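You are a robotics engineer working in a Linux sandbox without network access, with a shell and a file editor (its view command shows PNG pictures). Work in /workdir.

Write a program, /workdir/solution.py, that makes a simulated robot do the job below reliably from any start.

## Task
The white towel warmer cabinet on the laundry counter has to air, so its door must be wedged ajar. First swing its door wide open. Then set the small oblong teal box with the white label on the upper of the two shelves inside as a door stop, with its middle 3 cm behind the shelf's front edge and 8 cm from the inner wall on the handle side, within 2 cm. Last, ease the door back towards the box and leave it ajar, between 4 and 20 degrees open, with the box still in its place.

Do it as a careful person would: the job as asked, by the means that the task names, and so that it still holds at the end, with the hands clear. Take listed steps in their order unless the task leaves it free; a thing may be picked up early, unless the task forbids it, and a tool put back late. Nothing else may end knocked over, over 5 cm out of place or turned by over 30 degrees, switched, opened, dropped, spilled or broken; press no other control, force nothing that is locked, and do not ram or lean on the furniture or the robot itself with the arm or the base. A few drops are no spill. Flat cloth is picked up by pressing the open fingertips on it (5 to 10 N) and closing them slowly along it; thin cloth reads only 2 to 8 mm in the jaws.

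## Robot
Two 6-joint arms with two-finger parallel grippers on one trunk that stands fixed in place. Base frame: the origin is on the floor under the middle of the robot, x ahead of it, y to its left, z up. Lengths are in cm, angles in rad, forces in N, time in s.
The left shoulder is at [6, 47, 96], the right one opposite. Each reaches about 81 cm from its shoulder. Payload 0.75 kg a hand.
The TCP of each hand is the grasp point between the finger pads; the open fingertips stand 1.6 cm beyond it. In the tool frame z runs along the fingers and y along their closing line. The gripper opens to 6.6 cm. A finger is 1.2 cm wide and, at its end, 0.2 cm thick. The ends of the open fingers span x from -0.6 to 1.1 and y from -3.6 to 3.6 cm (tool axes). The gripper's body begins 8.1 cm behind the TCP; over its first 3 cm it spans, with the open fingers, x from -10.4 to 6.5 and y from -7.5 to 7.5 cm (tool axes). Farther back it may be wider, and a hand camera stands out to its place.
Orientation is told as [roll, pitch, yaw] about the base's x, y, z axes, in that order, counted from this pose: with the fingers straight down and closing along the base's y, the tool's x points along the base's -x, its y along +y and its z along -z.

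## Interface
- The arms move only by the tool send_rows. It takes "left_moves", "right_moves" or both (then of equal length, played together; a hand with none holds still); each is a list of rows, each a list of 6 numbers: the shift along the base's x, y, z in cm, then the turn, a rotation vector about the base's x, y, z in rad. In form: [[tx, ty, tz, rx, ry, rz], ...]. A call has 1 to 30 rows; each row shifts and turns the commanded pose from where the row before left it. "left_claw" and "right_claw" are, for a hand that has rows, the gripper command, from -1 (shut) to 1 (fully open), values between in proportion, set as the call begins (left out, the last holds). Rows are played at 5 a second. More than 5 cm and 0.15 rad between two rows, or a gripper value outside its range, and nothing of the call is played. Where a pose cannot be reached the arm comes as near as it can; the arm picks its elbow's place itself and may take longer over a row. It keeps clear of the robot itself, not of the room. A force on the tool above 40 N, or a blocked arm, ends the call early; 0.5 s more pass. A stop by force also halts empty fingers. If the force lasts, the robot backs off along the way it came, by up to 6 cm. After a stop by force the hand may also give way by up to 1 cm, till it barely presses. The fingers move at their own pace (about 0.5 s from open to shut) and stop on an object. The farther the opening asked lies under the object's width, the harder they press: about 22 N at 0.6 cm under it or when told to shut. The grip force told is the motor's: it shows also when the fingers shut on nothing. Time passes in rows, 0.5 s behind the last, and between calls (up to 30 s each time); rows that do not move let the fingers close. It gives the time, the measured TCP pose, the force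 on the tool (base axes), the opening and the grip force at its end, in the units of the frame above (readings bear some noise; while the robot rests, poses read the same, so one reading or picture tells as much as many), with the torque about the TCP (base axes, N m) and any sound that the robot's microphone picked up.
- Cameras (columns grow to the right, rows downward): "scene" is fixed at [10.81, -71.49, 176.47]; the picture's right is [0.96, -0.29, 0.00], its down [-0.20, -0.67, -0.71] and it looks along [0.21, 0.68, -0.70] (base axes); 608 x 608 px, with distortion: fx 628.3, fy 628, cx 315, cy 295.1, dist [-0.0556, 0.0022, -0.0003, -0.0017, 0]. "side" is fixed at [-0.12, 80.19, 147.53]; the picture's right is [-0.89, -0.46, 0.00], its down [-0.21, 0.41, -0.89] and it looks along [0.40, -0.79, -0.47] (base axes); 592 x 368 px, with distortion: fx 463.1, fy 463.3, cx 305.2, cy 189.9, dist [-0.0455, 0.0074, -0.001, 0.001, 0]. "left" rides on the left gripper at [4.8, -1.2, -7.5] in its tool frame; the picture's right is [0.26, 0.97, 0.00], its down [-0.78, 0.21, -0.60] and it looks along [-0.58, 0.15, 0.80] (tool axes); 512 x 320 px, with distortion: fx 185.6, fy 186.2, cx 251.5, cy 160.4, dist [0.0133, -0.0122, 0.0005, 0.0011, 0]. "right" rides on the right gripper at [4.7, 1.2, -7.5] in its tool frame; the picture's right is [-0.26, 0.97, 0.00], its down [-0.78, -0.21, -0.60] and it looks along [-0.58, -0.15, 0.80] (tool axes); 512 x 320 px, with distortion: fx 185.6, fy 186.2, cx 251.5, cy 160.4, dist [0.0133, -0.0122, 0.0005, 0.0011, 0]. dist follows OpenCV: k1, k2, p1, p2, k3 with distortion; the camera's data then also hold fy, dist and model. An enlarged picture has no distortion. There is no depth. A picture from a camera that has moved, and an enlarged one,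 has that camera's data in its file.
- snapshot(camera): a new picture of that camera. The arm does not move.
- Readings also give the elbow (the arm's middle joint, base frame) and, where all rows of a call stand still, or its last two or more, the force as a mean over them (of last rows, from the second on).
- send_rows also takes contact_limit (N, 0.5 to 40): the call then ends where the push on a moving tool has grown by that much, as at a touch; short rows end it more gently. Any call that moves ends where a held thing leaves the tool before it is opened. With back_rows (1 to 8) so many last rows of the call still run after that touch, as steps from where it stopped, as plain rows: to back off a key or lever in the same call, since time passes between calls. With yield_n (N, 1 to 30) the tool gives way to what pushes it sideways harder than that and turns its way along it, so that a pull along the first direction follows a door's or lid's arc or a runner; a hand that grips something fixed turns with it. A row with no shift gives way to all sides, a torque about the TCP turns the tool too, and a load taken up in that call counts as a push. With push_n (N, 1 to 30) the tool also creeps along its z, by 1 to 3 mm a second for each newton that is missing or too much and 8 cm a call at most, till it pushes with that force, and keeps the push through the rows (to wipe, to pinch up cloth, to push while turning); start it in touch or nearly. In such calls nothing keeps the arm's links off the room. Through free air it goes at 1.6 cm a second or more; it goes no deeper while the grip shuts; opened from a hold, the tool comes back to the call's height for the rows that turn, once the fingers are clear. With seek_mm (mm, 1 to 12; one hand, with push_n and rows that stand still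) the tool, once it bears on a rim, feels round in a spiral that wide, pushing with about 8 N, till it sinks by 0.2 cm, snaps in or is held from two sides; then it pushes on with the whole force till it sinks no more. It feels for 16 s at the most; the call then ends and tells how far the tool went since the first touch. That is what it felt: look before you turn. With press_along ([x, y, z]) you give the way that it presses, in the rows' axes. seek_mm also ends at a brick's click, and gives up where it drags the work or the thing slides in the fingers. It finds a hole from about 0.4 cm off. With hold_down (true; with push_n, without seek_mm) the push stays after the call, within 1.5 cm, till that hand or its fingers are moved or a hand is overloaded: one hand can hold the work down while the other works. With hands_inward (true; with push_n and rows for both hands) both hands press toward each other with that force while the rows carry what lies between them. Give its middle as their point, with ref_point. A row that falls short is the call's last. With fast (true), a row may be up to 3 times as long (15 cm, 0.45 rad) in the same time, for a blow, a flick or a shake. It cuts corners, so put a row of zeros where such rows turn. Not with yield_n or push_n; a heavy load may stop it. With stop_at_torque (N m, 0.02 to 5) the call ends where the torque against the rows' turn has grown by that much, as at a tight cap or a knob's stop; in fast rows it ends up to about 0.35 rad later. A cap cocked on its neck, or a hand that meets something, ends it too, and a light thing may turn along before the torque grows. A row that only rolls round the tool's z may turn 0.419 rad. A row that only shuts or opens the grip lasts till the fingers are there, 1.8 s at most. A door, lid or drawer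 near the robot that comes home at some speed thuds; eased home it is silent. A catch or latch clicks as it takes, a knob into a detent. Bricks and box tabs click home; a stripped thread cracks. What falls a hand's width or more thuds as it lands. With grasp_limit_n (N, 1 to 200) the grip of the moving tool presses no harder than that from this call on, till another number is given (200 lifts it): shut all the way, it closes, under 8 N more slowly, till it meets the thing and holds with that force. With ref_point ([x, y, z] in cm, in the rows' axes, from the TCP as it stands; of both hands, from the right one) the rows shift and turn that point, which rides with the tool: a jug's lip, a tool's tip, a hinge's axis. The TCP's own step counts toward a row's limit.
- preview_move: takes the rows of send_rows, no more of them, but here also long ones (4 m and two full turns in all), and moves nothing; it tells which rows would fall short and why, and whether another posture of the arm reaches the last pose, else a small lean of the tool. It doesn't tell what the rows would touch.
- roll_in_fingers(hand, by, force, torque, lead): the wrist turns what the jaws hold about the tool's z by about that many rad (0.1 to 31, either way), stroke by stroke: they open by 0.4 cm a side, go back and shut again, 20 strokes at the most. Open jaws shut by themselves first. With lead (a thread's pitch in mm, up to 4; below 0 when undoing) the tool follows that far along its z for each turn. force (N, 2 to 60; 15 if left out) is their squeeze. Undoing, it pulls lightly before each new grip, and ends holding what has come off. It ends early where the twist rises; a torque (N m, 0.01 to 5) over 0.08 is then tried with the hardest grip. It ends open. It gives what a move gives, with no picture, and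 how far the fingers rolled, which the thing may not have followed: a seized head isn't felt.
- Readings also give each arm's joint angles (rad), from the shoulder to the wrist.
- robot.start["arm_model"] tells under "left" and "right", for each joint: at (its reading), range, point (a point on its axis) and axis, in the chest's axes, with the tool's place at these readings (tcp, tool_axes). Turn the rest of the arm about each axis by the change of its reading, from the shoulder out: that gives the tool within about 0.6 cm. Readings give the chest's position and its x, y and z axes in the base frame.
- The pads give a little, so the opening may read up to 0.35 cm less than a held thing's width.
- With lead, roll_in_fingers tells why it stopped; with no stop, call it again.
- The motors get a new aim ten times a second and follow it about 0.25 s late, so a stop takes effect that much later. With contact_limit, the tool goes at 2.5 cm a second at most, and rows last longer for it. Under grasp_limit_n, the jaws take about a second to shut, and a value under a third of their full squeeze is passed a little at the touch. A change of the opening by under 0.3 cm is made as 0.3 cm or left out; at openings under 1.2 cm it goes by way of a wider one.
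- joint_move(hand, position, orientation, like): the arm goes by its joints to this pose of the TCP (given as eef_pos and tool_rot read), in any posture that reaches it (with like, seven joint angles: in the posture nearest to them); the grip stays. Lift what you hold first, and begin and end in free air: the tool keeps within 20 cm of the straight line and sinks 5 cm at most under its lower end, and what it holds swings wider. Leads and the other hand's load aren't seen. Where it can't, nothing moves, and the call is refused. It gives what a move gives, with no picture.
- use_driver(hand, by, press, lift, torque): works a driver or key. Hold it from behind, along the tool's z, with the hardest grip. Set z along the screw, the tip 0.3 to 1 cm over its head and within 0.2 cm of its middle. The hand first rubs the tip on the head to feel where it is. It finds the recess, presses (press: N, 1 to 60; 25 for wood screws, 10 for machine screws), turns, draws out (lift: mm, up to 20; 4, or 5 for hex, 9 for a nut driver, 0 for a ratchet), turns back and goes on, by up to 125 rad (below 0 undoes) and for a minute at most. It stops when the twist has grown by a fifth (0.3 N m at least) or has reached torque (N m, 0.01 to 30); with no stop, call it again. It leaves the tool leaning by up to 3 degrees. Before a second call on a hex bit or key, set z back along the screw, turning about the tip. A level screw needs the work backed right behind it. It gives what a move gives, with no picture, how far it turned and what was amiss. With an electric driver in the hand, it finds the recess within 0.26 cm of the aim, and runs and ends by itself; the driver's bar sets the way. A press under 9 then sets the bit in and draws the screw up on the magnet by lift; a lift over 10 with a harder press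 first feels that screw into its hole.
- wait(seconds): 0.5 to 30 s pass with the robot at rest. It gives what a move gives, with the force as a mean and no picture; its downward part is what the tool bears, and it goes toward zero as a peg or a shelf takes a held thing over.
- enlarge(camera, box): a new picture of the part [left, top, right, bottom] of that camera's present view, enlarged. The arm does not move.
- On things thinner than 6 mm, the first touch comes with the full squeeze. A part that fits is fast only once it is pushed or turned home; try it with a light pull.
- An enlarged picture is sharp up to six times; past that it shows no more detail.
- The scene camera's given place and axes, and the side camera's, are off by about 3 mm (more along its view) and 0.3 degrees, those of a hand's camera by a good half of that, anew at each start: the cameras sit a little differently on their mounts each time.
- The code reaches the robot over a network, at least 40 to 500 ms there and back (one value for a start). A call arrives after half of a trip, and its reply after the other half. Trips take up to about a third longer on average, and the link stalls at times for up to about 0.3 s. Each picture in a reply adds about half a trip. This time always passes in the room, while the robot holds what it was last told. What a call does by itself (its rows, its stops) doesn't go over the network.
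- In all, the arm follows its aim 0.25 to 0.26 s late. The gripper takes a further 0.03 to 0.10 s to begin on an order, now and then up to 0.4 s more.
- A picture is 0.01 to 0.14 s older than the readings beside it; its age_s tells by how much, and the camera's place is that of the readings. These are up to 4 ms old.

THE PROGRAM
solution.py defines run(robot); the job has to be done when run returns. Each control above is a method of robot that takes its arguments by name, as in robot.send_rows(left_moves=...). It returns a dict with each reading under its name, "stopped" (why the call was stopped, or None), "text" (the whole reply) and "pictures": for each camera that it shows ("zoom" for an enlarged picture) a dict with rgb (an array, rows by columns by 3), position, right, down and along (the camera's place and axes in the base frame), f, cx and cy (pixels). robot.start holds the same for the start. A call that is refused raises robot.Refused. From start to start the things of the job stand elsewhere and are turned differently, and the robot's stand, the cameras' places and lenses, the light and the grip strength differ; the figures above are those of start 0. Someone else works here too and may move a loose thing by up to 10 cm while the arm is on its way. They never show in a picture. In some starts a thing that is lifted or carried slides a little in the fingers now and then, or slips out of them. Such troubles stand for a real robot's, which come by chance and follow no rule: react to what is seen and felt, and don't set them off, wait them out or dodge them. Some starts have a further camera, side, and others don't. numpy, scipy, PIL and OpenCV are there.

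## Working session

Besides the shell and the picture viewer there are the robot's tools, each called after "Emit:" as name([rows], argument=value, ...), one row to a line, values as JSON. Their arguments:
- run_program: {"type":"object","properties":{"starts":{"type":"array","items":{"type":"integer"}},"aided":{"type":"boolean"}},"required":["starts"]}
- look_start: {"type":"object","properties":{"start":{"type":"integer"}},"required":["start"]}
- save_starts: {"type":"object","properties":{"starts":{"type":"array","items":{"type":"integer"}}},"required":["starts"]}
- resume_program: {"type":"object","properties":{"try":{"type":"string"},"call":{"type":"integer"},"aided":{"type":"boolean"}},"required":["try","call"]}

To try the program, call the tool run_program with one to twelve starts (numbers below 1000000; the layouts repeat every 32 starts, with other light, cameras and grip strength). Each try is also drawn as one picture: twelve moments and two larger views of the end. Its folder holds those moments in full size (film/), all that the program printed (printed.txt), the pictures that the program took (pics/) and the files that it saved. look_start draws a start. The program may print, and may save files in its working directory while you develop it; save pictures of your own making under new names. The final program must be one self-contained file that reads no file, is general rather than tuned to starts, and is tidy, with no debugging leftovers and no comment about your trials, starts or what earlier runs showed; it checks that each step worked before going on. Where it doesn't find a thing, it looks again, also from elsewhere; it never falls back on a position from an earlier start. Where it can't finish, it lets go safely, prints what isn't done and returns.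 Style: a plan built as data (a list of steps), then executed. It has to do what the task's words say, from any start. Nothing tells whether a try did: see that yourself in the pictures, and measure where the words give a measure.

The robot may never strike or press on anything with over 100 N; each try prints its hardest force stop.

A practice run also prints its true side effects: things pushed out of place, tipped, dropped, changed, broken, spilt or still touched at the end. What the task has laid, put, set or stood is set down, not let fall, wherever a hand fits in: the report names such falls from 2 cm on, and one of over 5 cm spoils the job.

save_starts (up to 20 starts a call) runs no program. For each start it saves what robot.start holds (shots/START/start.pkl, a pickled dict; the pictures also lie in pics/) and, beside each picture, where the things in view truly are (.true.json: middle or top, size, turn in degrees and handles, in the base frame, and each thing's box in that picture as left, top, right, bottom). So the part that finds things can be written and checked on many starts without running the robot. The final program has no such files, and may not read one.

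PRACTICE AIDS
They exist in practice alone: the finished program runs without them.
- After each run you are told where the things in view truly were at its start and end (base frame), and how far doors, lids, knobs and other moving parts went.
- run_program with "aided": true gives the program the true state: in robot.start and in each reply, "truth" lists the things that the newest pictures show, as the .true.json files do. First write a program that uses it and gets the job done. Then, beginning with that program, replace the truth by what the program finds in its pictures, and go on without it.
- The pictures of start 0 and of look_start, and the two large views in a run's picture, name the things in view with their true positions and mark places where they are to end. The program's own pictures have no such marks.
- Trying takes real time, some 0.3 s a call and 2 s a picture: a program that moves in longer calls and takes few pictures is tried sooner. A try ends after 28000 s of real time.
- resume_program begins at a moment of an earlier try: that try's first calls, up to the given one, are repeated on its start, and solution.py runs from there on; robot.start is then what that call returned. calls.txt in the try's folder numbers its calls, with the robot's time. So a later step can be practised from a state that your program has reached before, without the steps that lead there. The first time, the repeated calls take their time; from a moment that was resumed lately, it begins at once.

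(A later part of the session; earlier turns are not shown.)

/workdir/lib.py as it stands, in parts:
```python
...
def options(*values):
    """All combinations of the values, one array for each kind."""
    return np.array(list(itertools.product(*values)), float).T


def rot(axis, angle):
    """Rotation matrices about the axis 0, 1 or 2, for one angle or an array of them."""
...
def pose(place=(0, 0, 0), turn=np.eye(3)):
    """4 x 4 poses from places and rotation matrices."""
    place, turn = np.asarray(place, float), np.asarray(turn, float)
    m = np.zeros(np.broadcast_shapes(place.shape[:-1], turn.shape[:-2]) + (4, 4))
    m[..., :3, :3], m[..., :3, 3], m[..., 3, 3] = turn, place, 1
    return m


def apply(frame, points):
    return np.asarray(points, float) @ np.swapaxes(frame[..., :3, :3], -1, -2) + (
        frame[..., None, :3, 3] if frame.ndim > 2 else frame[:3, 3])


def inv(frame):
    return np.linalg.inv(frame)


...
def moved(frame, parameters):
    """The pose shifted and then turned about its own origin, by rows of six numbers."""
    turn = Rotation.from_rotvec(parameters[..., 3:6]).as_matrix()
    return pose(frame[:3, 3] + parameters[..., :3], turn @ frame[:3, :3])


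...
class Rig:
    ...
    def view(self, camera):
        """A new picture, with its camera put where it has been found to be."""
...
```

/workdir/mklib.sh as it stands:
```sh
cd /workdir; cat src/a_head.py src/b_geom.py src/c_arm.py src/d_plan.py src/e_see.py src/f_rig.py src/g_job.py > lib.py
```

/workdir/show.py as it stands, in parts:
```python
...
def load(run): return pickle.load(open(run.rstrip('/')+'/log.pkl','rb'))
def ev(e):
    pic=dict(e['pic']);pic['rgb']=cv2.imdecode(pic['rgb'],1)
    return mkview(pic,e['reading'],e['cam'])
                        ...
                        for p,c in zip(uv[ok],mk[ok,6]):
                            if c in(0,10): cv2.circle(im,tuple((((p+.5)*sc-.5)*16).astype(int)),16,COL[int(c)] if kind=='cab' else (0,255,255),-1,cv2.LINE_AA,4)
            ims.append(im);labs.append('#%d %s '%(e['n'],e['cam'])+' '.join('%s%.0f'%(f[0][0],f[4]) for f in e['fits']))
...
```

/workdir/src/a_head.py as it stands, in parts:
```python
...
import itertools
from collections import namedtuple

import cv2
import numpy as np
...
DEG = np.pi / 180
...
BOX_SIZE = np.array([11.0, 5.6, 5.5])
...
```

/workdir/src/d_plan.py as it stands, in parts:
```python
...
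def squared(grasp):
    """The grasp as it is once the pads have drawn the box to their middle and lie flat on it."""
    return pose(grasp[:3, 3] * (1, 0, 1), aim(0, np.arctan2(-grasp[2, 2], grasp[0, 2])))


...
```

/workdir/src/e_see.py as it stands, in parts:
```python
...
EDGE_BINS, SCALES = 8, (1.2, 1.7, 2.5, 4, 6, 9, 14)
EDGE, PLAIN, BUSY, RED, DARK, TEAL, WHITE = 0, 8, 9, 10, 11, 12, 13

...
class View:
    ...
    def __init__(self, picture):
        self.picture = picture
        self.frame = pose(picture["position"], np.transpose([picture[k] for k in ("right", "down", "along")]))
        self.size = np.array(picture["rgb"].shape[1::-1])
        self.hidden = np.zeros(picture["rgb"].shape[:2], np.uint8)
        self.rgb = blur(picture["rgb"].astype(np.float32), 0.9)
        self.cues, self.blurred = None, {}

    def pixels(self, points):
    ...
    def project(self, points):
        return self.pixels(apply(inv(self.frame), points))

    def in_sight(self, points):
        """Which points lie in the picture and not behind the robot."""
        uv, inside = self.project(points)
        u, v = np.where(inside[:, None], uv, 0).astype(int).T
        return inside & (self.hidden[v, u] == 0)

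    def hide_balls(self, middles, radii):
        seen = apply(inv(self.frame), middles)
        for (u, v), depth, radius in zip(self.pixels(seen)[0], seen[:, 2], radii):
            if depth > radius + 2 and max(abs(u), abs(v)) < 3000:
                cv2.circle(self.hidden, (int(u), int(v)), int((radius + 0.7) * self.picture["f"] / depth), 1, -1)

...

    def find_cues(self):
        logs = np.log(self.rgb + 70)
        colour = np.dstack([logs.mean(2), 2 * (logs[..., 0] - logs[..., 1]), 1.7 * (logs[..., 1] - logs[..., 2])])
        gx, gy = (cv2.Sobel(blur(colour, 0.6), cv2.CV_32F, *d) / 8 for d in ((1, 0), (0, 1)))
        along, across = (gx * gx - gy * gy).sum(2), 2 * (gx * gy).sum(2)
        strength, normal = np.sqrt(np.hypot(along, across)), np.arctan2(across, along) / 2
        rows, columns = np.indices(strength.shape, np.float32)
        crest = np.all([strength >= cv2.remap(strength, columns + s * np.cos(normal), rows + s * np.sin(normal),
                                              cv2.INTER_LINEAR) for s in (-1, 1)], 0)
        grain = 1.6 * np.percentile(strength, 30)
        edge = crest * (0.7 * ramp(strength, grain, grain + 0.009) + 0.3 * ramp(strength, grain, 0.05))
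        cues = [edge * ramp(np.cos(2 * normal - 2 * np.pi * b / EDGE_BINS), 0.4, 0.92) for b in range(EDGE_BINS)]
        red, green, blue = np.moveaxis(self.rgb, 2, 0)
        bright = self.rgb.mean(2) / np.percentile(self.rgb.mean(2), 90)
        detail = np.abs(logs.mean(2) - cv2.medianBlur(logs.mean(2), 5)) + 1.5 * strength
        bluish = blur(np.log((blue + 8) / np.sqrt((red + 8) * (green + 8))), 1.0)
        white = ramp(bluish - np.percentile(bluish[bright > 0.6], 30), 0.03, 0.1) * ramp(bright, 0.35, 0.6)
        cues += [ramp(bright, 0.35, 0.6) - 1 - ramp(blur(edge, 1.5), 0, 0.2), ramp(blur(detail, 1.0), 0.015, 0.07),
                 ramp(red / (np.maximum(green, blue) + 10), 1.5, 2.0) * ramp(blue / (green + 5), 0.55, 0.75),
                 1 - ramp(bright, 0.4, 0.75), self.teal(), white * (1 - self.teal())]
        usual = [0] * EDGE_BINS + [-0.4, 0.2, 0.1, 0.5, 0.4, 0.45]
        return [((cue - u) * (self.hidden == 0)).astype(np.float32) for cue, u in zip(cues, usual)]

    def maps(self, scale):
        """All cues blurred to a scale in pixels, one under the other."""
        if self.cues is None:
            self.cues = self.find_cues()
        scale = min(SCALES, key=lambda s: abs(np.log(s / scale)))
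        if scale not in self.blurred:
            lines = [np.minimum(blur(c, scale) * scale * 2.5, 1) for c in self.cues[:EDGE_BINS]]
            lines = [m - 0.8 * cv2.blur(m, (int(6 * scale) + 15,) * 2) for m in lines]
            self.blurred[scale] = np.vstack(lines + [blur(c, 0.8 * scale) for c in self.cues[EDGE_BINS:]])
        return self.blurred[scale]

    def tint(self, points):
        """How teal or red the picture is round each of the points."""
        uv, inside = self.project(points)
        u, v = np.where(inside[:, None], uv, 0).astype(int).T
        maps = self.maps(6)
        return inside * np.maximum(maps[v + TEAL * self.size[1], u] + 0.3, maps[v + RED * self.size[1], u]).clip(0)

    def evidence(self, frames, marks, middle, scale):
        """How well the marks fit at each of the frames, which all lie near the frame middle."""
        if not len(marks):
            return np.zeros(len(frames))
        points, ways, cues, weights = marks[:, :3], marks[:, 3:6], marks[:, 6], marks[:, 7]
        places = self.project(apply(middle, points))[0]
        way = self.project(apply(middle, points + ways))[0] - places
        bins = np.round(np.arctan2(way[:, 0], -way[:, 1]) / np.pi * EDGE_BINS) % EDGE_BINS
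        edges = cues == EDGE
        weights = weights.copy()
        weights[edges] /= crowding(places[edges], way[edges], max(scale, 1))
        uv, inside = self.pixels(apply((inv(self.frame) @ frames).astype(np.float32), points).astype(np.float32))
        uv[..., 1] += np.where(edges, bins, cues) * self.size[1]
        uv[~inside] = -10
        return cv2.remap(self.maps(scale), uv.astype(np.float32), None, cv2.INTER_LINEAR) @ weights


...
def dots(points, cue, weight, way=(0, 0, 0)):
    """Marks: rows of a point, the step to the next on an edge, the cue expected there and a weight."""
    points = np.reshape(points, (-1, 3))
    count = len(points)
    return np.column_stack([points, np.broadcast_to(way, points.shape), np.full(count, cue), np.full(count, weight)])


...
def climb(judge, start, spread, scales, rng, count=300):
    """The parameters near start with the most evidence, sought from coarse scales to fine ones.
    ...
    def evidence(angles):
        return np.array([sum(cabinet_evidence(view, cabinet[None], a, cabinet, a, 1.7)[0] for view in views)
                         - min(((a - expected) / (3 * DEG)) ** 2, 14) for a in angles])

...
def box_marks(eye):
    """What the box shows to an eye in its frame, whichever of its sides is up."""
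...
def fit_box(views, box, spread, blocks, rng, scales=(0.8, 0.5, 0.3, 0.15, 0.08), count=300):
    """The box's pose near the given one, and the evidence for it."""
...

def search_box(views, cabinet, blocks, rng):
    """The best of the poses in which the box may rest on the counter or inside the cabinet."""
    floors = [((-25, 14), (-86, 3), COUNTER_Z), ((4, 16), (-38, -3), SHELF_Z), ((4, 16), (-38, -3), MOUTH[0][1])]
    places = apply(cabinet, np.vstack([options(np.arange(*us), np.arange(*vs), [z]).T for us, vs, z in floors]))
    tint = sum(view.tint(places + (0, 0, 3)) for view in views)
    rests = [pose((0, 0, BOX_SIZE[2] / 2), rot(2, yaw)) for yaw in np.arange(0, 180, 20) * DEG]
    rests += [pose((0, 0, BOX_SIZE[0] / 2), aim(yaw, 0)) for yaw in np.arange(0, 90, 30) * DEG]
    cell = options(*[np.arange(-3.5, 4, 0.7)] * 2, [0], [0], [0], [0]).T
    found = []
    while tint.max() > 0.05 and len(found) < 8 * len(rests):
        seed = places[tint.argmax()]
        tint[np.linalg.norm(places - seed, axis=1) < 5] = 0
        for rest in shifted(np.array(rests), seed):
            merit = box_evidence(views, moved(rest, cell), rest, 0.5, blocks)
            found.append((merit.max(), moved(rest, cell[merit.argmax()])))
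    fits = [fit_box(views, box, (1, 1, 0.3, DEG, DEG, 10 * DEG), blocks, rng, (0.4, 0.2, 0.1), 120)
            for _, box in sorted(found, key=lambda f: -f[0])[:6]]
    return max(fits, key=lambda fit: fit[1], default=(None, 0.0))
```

View /workdir/v/show.png

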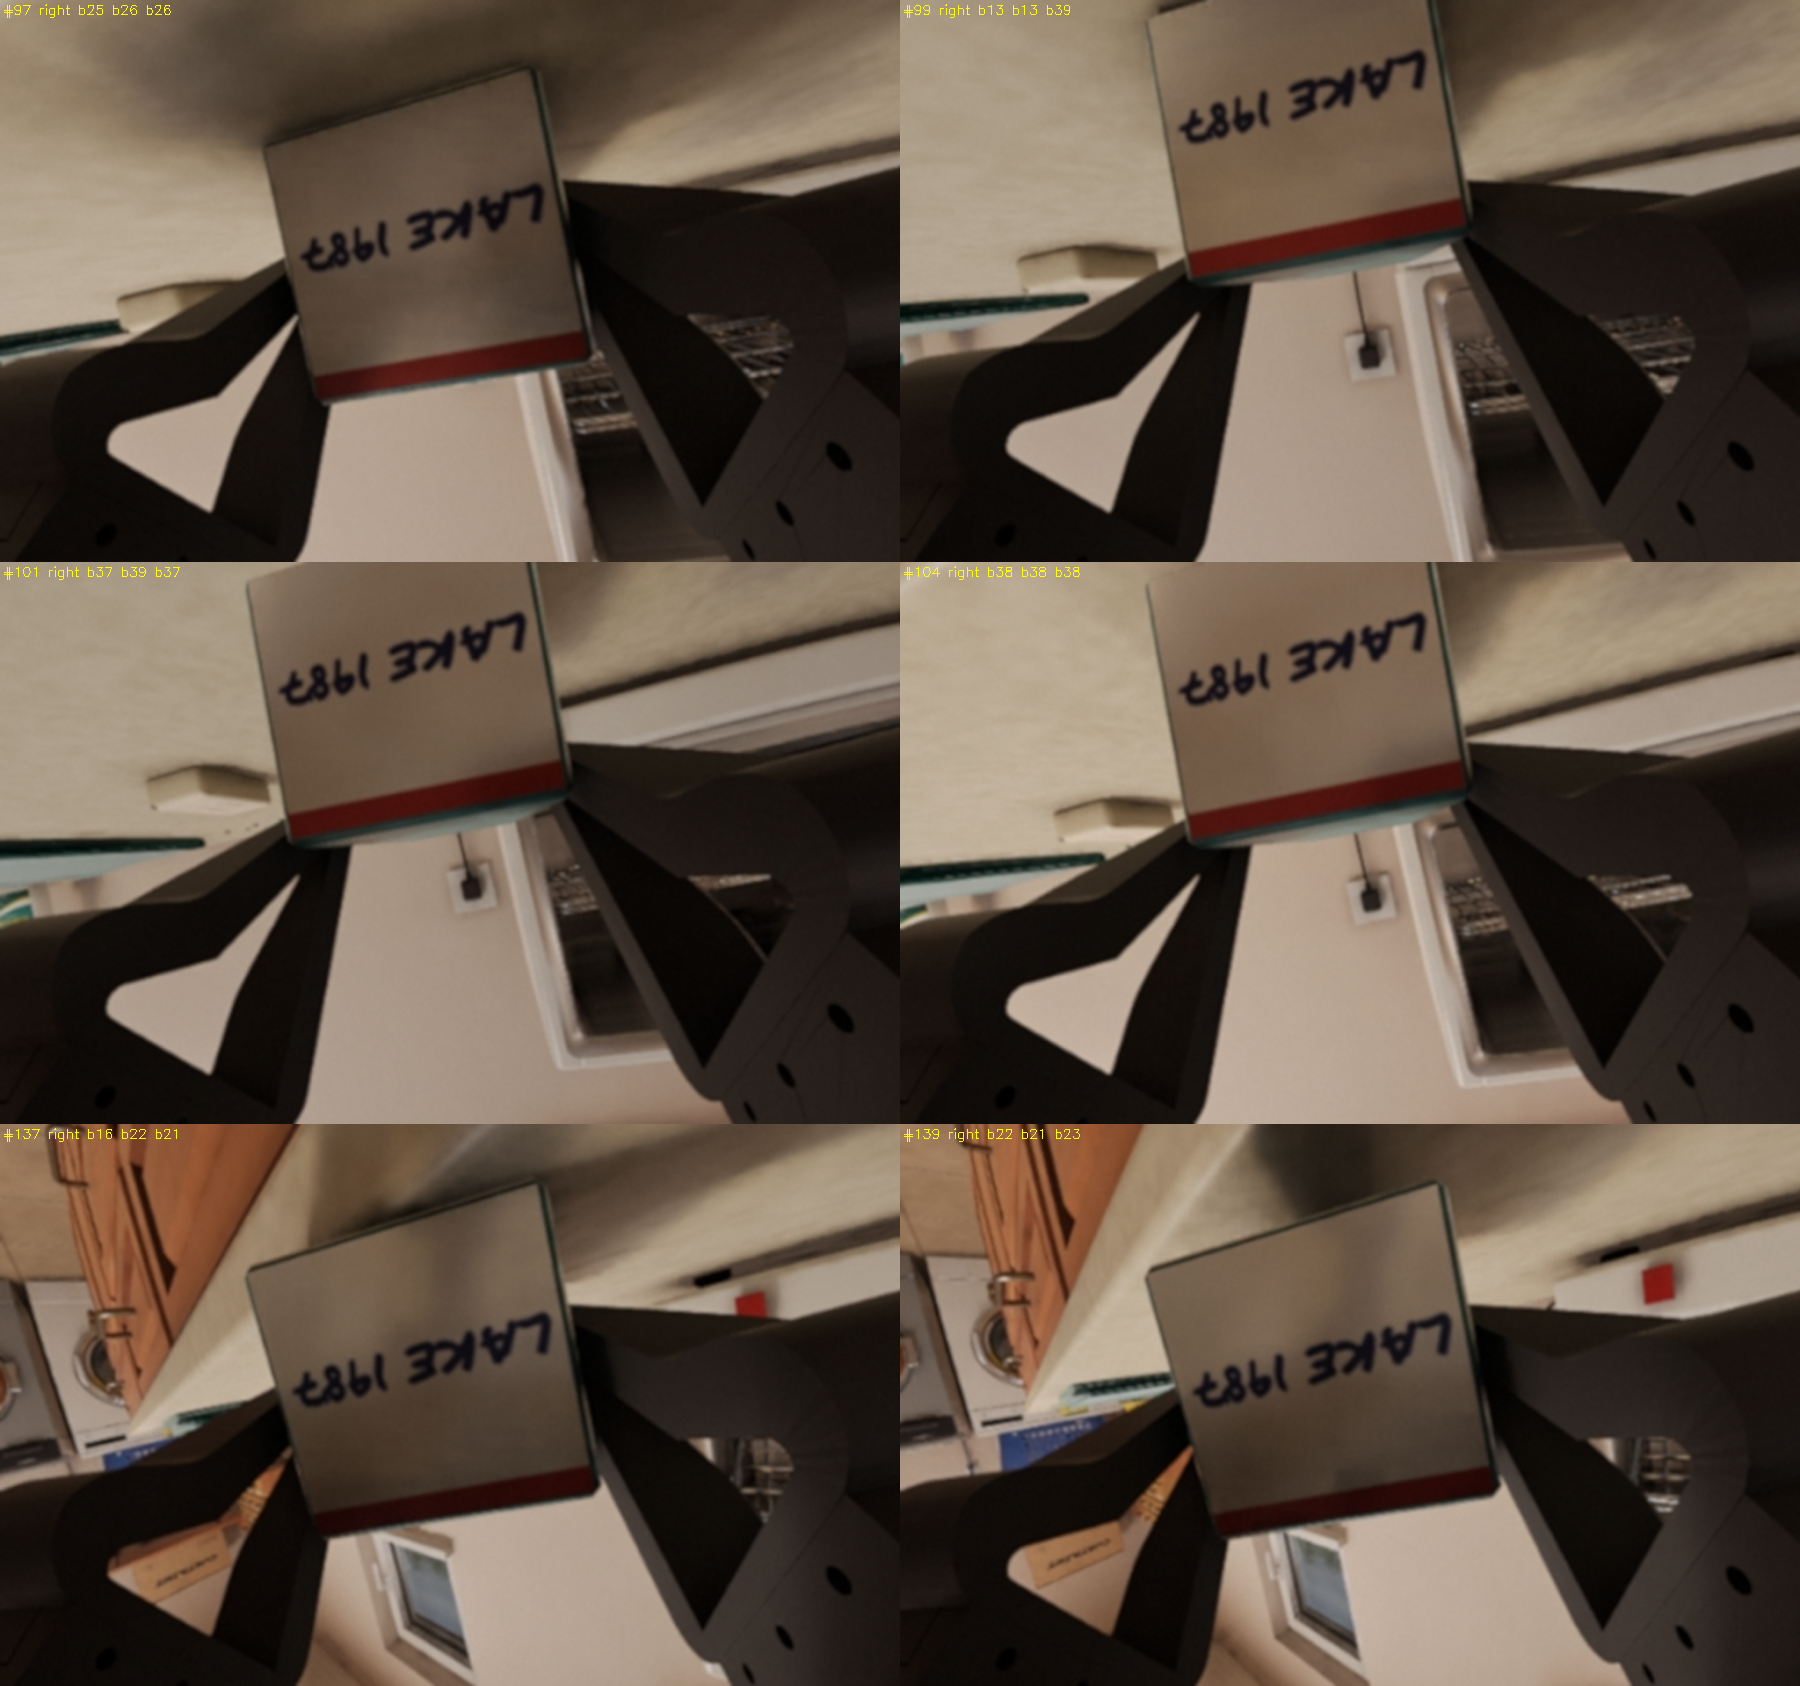

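Emit:
resume_program(try="runs/009_start26", call=110, aided=true)

```text
start 26: the program ran to its end; ended at 179 s after 0 calls; force stops 0; side effects: none; picture: runs/012_start26/film.png
truly, at the start (base frame, cm): towel warmer door middle [61.3, -1.1, 100.9], turned to 0.0 degrees (shut 0.0, open 110.0); slide box middle [43.2, -25.0, 83.7], turned -90.0 degrees; towel warmer switch middle [61.4, -16.0, 84.4], turned to -7.0 degrees (shut -7.0, open 7.0)
truly, at the end (base frame, cm): towel warmer door middle [39.0, 20.5, 100.9], turned to 95.7 degrees (shut 0.0, open 110.0); slide box middle [42.6, -24.5, 83.7], turned -91.0 degrees; top towel warmer shelf top [75.8, -1.0, 100.8], turned -90.0 degrees; towel warmer switch middle [61.4, -16.0, 84.4], turned to -7.0 degrees (shut -7.0, open 7.0); cleaning top drawer middle [55.4, -14.5, 66.4], slid to 0.0 (shut 0.0, open 36.0); wrapped soap middle [58.7, -47.0, 82.4], turned -180.0 degrees
truly, parts that move: towel warmer door turns from 0 (shut) to 110 (open) degrees: 0 at the start, 0 to 95.7 on the way, 95.7 at the end; towel warmer switch turns from -7 (shut) to 7 (open) degrees: -7 at the start, -7 to -7 on the way, -7 at the end; cleaning top drawer slides from 0 (shut) to 360 (open) mm: 0 at the start, 0 to 0 on the way, 0 at the end
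```

Emit:
resume_program(try="runs/009_start26", call=150, aided=true)

```text
start 26: the program ran to its end; ended at 239 s after 0 calls; force stops 0; side effects: slide box was let fall 5 cm into its place; picture: runs/013_start26/film.png
truly, at the start (base frame, cm): towel warmer door middle [61.3, -1.1, 100.9], turned to 0.0 degrees (shut 0.0, open 110.0); slide box middle [43.2, -25.0, 83.7], turned -90.0 degrees; towel warmer switch middle [61.4, -16.0, 84.4], turned to -7.0 degrees (shut -7.0, open 7.0)
truly, at the end (base frame, cm): towel warmer door middle [39.0, 20.5, 100.9], turned to 95.7 degrees (shut 0.0, open 110.0); slide box middle [45.9, -24.4, 83.7], turned -91.0 degrees; top towel warmer shelf top [75.8, -1.0, 100.8], turned -90.0 degrees; towel warmer switch middle [61.4, -16.0, 84.4], turned to -7.0 degrees (shut -7.0, open 7.0); cleaning top drawer middle [55.4, -14.5, 66.4], slid to 0.0 (shut 0.0, open 36.0); wrapped soap middle [58.7, -47.0, 82.4], turned -180.0 degrees
truly, parts that move: towel warmer door turns from 0 (shut) to 110 (open) degrees: 0 at the start, 0 to 95.7 on the way, 95.7 at the end; towel warmer switch turns from -7 (shut) to 7 (open) degrees: -7 at the start, -7 to -7 on the way, -7 at the end; cleaning top drawer slides from 0 (shut) to 360 (open) mm: 0 at the start, 0 to 0 on the way, 0 at the end
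```

Emit:
resume_program(try="runs/009_start26", call=172, aided=true)

```text
start 26: the program ran to its end; ended at 270 s after 0 calls; force stops 0; side effects: slide box was let fall 5 cm into its place; picture: runs/014_start26/film.png
truly, at the start (base frame, cm): towel warmer door middle [61.3, -1.1, 100.9], turned to 0.0 degrees (shut 0.0, open 110.0); slide box middle [43.2, -25.0, 83.7], turned -90.0 degrees; towel warmer switch middle [61.4, -16.0, 84.4], turned to -7.0 degrees (shut -7.0, open 7.0)
truly, at the end (base frame, cm): towel warmer door middle [39.0, 20.5, 100.9], turned to 95.7 degrees (shut 0.0, open 110.0); slide box middle [46.0, -24.5, 83.7], turned -91.0 degrees; top towel warmer shelf top [75.8, -1.0, 100.8], turned -90.0 degrees; towel warmer switch middle [61.4, -16.0, 84.4], turned to -7.0 degrees (shut -7.0, open 7.0); cleaning top drawer middle [55.4, -14.5, 66.4], slid to 0.0 (shut 0.0, open 36.0); wrapped soap middle [58.7, -47.0, 82.4], turned -180.0 degrees
truly, parts that move: towel warmer door turns from 0 (shut) to 110 (open) degrees: 0 at the start, 0 to 95.7 on the way, 95.7 at the end; towel warmer switch turns from -7 (shut) to 7 (open) degrees: -7 at the start, -7 to -7 on the way, -7 at the end; cleaning top drawer slides from 0 (shut) to 360 (open) mm: 0 at the start, 0 to 0 on the way, 0 at the end
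```

```bash
cd /workdir && cat > solution.py <<'E'
import numpy as np
def run(robot):
    def go(rows,**k):
        o=robot.send_rows(right_moves=rows,**k)
        b=[t for t in robot.snapshot(camera='scene')['truth'] if t['name']=='slide box']
        print(o['time_s'],o['right_eef_pos'],o['right_grip_width'],o['right_gripper_force'],o['stopped'],b and (b[0]['centre'],b[0]['yaw'],b[0]['tilt']))
        return o
    go([[0]*6]*6,right_claw=-1,grasp_limit_n=200)
    go([[0,0,1,0,0,0]]*4)
    for k in range(6):
        if go([[0.5,0.6,1.2,0,0,0]]*2)['stopped']: return
    go([[-0.5,-0.6,-1.2,0,0,0]]*12)
    go([[0,0,-1,0,0,0]]*4)
    go([[0]*6]*6,right_claw=1)
    go([[-1,0,0.6,0,0,0]]*8)
E
```

```text
(no output)
```

Emit:
resume_program(try="runs/009_start26", call=118, aided=true)

```text
start 26: the program ran to its end; ended at 217 s after 24 calls; force stops 0; side effects: none; picture: runs/015_start26/film.png
truly, at the start (base frame, cm): towel warmer door middle [61.3, -1.1, 100.9], turned to 0.0 degrees (shut 0.0, open 110.0); slide box middle [43.2, -25.0, 83.7], turned -90.0 degrees; towel warmer switch middle [61.4, -16.0, 84.4], turned to -7.0 degrees (shut -7.0, open 7.0)
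truly, at the end (base frame, cm): towel warmer door middle [39.0, 20.5, 100.9], turned to 95.7 degrees (shut 0.0, open 110.0); slide box middle [42.8, -24.4, 83.7], turned -90.0 degrees; top towel warmer shelf top [75.8, -1.0, 100.8], turned -90.0 degrees; towel warmer switch middle [61.4, -16.0, 84.4], turned to -7.0 degrees (shut -7.0, open 7.0); cleaning top drawer middle [55.4, -14.5, 66.4], slid to 0.0 (shut 0.0, open 36.0); wrapped soap middle [58.7, -47.0, 82.4], turned -180.0 degrees
truly, parts that move: towel warmer door turns from 0 (shut) to 110 (open) degrees: 0 at the start, 0 to 95.7 on the way, 95.7 at the end; towel warmer switch turns from -7 (shut) to 7 (open) degrees: -7 at the start, -7 to -7 on the way, -7 at the end; cleaning top drawer slides from 0 (shut) to 360 (open) mm: 0 at the start, 0 to 0 on the way, 0 at the end
195.5 [40.57, -26.69, 84.07] 5.54 31.7 None ([42.7, -24.6, 83.8], -91.0, 0)
197.4 [40.43, -26.82, 86.75] 5.54 32.3 None ([42.6, -24.9, 86.6], -91.0, 2)
198.8 [41.35, -25.7, 88.83] 5.54 32.3 None ([43.6, -23.8, 88.8], -91.0, 2)
200.2 [42.45, -24.39, 91.07] 5.54 31.9 None ([44.7, -22.6, 91.1], -91.0, 2)
201.6 [43.4, -23.09, 93.35] 5.54 32.5 None ([45.7, -21.3, 93.5], -91.0, 2)
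203.0 [44.45, -21.73, 95.52] 5.54 32.0 None ([46.7, -20.0, 95.8], -91.0, 2)
204.4 [45.52, -20.47, 97.89] 5.54 32.2 None ([47.8, -18.9, 98.3], -91.0, 2)
205.9 [46.55, -19.27, 100.61] 5.54 31.8 None ([48.9, -17.7, 101.2], -92.0, 2)
209.3 [40.81, -26.41, 88.12] 5.54 32.3 None ([43.0, -24.5, 88.0], -91.0, 1)
211.2 [40.71, -26.48, 84.08] 5.54 31.9 None ([42.8, -24.4, 83.8], -91.0, 1)
213.7 [40.71, -26.48, 84.06] 6.59 0.1 None ([42.8, -24.4, 83.7], -90.0, 0)
216.3 [32.7, -26.54, 88.11] 6.59 0.2 None ([42.8, -24.4, 83.7], -90.0, 0)
```

```bash
cd /workdir && python - <<'E'
p='src/e_see.py';s=open(p).read()
s=s.replace("EDGE, PLAIN, BUSY, RED, DARK, TEAL, WHITE = 0, 8, 9, 10, 11, 12, 13","EDGE, PLAIN, BUSY, RED, DARK, TEAL, WHITE = -1, *range(EDGE_BINS, EDGE_BINS + 6)")
old=s[s.index("    def in_sight(self, points):"):s.index("    def hide_balls")]
s=s.replace(old,'''    def read(self, image, points):
        """The image's values at the points; 0 for those outside it."""
        uv, inside = self.project(points)
        u, v = np.where(inside[:, None], uv.round(), 0).astype(int).T
        return inside * image[..., v, u]

''')
old=s[s.index("    def tint(self, points):"):s.index("    def evidence(self")]
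s=s.replace(old,'''    def tint(self, points):
        """How teal or red the picture is round each of the points."""
        maps = self.maps(6).reshape(-1, *self.hidden.shape)
        return self.read(np.maximum(maps[TEAL] + 0.3, maps[RED]), points).clip(0)

''')
s=s.replace('''        self.cues, self.blurred = None, {}
''','''        self.blurred = {}
''')
s=s.replace('''    def find_cues(self):
''','''    @cached_property
    def cues(self):
        """Maps of the edges, one for each direction, and of the kinds of surface."""
''')
s=s.replace('''        if self.cues is None:
            self.cues = self.find_cues()
''','')
s=s.replace('''def search_box(views''','''def learn_marks(view, box):
    """The lines that the view shows on the box's faces, as marks in its frame."""
    eye, half, points = apply(inv(box), view.frame[:3, 3]), BOX_SIZE / 2, []
    for axis in np.flatnonzero(np.abs(eye) > half):
        spans = [np.arange(-h - 0.1, h + 0.1, 0.04) for h in half]
        spans[axis] = [np.sign(eye[axis]) * half[axis]]
        points.append(options(*spans).T)
    points = np.vstack(points)
    edges = view.read(np.array(view.cues[:EDGE_BINS]), apply(box, points))
    clear = np.flatnonzero(edges.max(0) > 0.7)
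    clear = clear[::len(clear) // 400 + 1]
    return dots(points[clear], edges.argmax(0)[clear], 100 / max(len(clear), 1))


def fit_grasp(view, marks, grasp, rng):
    """The grasp, after any slide or swing between the pads, and the evidence for it.

    The view's frame is given in the tool's.
    """
    def judge(tries, middle, scale):
        return view.evidence(moved(inv(grasp), tries), marks, moved(inv(grasp), middle), scale)

    shifts = options(np.arange(-4, 4, 0.15), [0], np.arange(-4, 4, 0.15), [0], [0], [0]).T
    seeds = [np.zeros(6)]
    for swing in np.arange(-40, 41, 10) * DEG:
        tries = shifts + (0, 0, 0, 0, swing, 0)
        seeds.append(tries[judge(tries, seeds[0], 4).argmax()])
    fits = [climb(judge, seed, (0.3, 0.05, 0.3, 0, 5 * DEG, 0), (4, 2.5, 1.7), rng, 120) for seed in seeds]
    best, merit = max(fits, key=lambda fit: fit[1] - np.linalg.norm(fit[0] * (1, 1, 1, 0, 12, 0)))
    return squared(inv(moved(inv(grasp), best))), merit


def search_box(views''')
open(p,'w').write(s)
p='src/a_head.py';s=open(p).read()
s=s.replace("from collections import namedtuple\n","from collections import namedtuple\nfrom functools import cached_property\n")
open(p,'w').write(s)
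s=open('vis.py').read().replace("COL={0:","COL={-1:(0,255,0),0:");open('vis.py','w').write(s)
s=open('show.py').read().replace("c in(0,10)","c in(-1,10)");open('show.py','w').write(s)
E
sh mklib.sh; cat > t11.py <<'E'
import sys,time
from show import *
np.set_printoptions(suppress=True,linewidth=200,precision=2)
def tv(e):
    v,g=ev(e);r=e['reading'];h=e['cam']
    roll,pitch,yaw=r[h+'_tool_rot'];read=pose(r[h+'_eef_pos'],rot(2,yaw)@rot(1,pitch)@rot(0,roll)@rot(1,np.pi))
    v.frame=inv(read)@v.frame;return v
rng=np.random.default_rng(0)
for run,groups in (('runs/009_start0',[(43,45,47,50,54)]),('runs/009_start26',[(52,54,56,59),(97,99,101,104),(120,122),(137,139,141,145)])):
    L={e['n']:e for e in load(run)}
    for gr in groups:
        e=L[gr[0]];v=tv(e);grasp=squared(inv(e['fits'][0][2]))
        box,m=fit_box([v],inv(grasp),(0.7,0.2,0.7,DEG,DEG,DEG),[],rng);grasp=squared(inv(box))
        t=time.time();marks=learn_marks(v,inv(grasp));print(gr[0],'init',grasp[:3,3],round(m),len(marks),'%.1fs'%(time.time()-t))
        for n in gr:
            t=time.time();g2,m=fit_grasp(tv(L[n]),marks,grasp,rng)
            print('   ',n,g2[:3,3],'dip %.1f merit %.0f'%(np.arctan2(-g2[2,2],g2[0,2])/DEG,m),'%.1fs'%(time.time()-t))
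E
python t11.py
```

```text
43 init [-2.62 -0.    0.4 ] 26 284 0.0s
    43 [-2.62  0.    0.39] dip 30.0 merit 62 0.6s
    45 [-2.58 -0.    0.26] dip 31.1 merit 52 0.5s
    47 [-2.65  0.    0.32] dip 31.0 merit 43 0.5s
    50 [-2.65 -0.    0.37] dip 31.1 merit 47 0.5s
    54 [-2.61 -0.    0.35] dip 31.0 merit 46 0.5s
52 init [-2.69  0.    0.55] 25 348 0.0s
    52 [-2.69 -0.    0.55] dip 34.3 merit 68 0.6s
    54 [-2.68 -0.    0.6 ] dip 34.7 merit 56 0.6s
    56 [-2.76 -0.    0.54] dip 34.4 merit 56 0.6s
    59 [-2.7   0.    0.62] dip 34.8 merit 58 0.5s
97 init [-2.83  0.    0.33] 25 333 0.0s
    97 [-2.83 -0.    0.33] dip 34.5 merit 66 0.5s
    99 [-2.98 -0.    2.9 ] dip 33.2 merit 31 0.5s
    101 [-2.91 -0.    2.88] dip 33.2 merit 31 0.5s
    104 [-2.34 -0.    2.32] dip 42.9 merit 31 0.5s
120 init [-2.66  0.    0.58] 28 334 0.0s
    120 [-2.65 -0.    0.57] dip 29.5 merit 67 0.5s
    122 [-2.69 -0.    0.53] dip 29.9 merit 56 0.5s
137 init [-2.91 -0.    0.73] 11 316 0.0s
    137 [-2.91  0.    0.73] dip 29.4 merit 62 0.5s
    139 [-2.93  0.    0.7 ] dip 29.7 merit 53 0.5s
    141 [-2.9   0.    0.69] dip 29.9 merit 52 0.5s
    145 [-2.9  -0.    0.75] dip 30.0 merit 52 0.5s
```

```bash
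cd /workdir && python - <<'E'
p='src/e_see.py';s=open(p).read()
old=s[s.index("def fit_grasp("):s.index("def search_box(views")]
new='''def fit_grasp(view, marks, grasp, slide, swing, rng):
    """The grasp, after a slide or a swing of up to so much between the pads, and the evidence for it.

    The view's frame is given in the tool's.
    """
    def judge(tries, middle, scale):
        return view.evidence(moved(inv(grasp), tries), marks, moved(inv(grasp), middle), scale)

    steps = np.arange(-slide, slide, 0.12)
    shifts, seeds = options(steps, [0], steps, [0], [0], [0]).T, [np.zeros(6)]
    for angle in np.linspace(-swing, swing, 9):
        tries = shifts + (0, 0, 0, 0, angle, 0)
        seeds.append(tries[judge(tries, seeds[0], 4).argmax()])
    fits = [climb(judge, seed, (0.3, 0.08, 0.3, 0, swing / 10, 0), (4, 2.5, 1.7), rng, 120) for seed in seeds]
    best, merit = max(fits, key=lambda fit: fit[1] - np.abs(fit[0]) @ (0.5, 0, 0.5, 0, 20, 0))
    return squared(inv(moved(inv(grasp), best))), merit


'''
s=s.replace(old,new);open(p,'w').write(s)
s=open('t11.py').read()
s=s.replace("box,m=fit_box([v],inv(grasp),(0.7,0.2,0.7,DEG,DEG,DEG),[],rng);grasp=squared(inv(box))","grasp,m=fit_grasp(v,box_marks(apply(grasp,v.frame[:3,3])),grasp,1.5,1*DEG,rng)").replace("marks,grasp,rng)","marks,grasp,4,40*DEG,rng)")
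open('t11.py','w').write(s)
E
sh mklib.sh; python t11.py
```

```text
43 init [-2.58 -0.    0.41] 26 288 0.0s
    43 [-2.58 -0.    0.4 ] dip 30.0 merit 61 0.6s
    45 [-2.55  0.    0.31] dip 30.3 merit 50 0.6s
    47 [-2.6   0.    0.38] dip 29.9 merit 40 0.6s
    50 [-2.61 -0.    0.41] dip 30.4 merit 45 0.6s
    54 [-2.57 -0.    0.39] dip 30.4 merit 46 0.6s
52 init [-2.66  0.    0.54] 25 335 0.0s
    52 [-2.67  0.    0.54] dip 34.2 merit 68 0.7s
    54 [-2.65 -0.    0.57] dip 34.9 merit 58 0.7s
    56 [-2.73 -0.    0.51] dip 34.7 merit 57 0.7s
    59 [-2.68  0.    0.61] dip 34.7 merit 59 0.7s
97 init [-2.79  0.    0.32] 25 367 0.0s
    97 [-2.78 -0.    0.32] dip 34.7 merit 65 0.8s
    99 [-2.89 -0.    2.86] dip 33.3 merit 28 0.8s
    101 [-2.82 -0.    2.84] dip 33.3 merit 28 0.8s
    104 [-2.82 -0.    2.81] dip 34.6 merit 27 0.8s
120 init [-2.65  0.    0.59] 28 341 0.0s
    120 [-2.64 -0.    0.59] dip 29.1 merit 67 0.8s
    122 [-2.68 -0.    0.55] dip 29.5 merit 55 0.8s
137 init [-2.46  0.    0.37] 21 333 0.0s
    137 [-2.46 -0.    0.37] dip 29.7 merit 65 0.7s
    139 [-2.48  0.    0.34] dip 29.9 merit 57 0.8s
    141 [-2.47  0.    0.36] dip 29.5 merit 59 0.8s
    145 [-2.47 -0.    0.42] dip 29.4 merit 57 0.8s
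```

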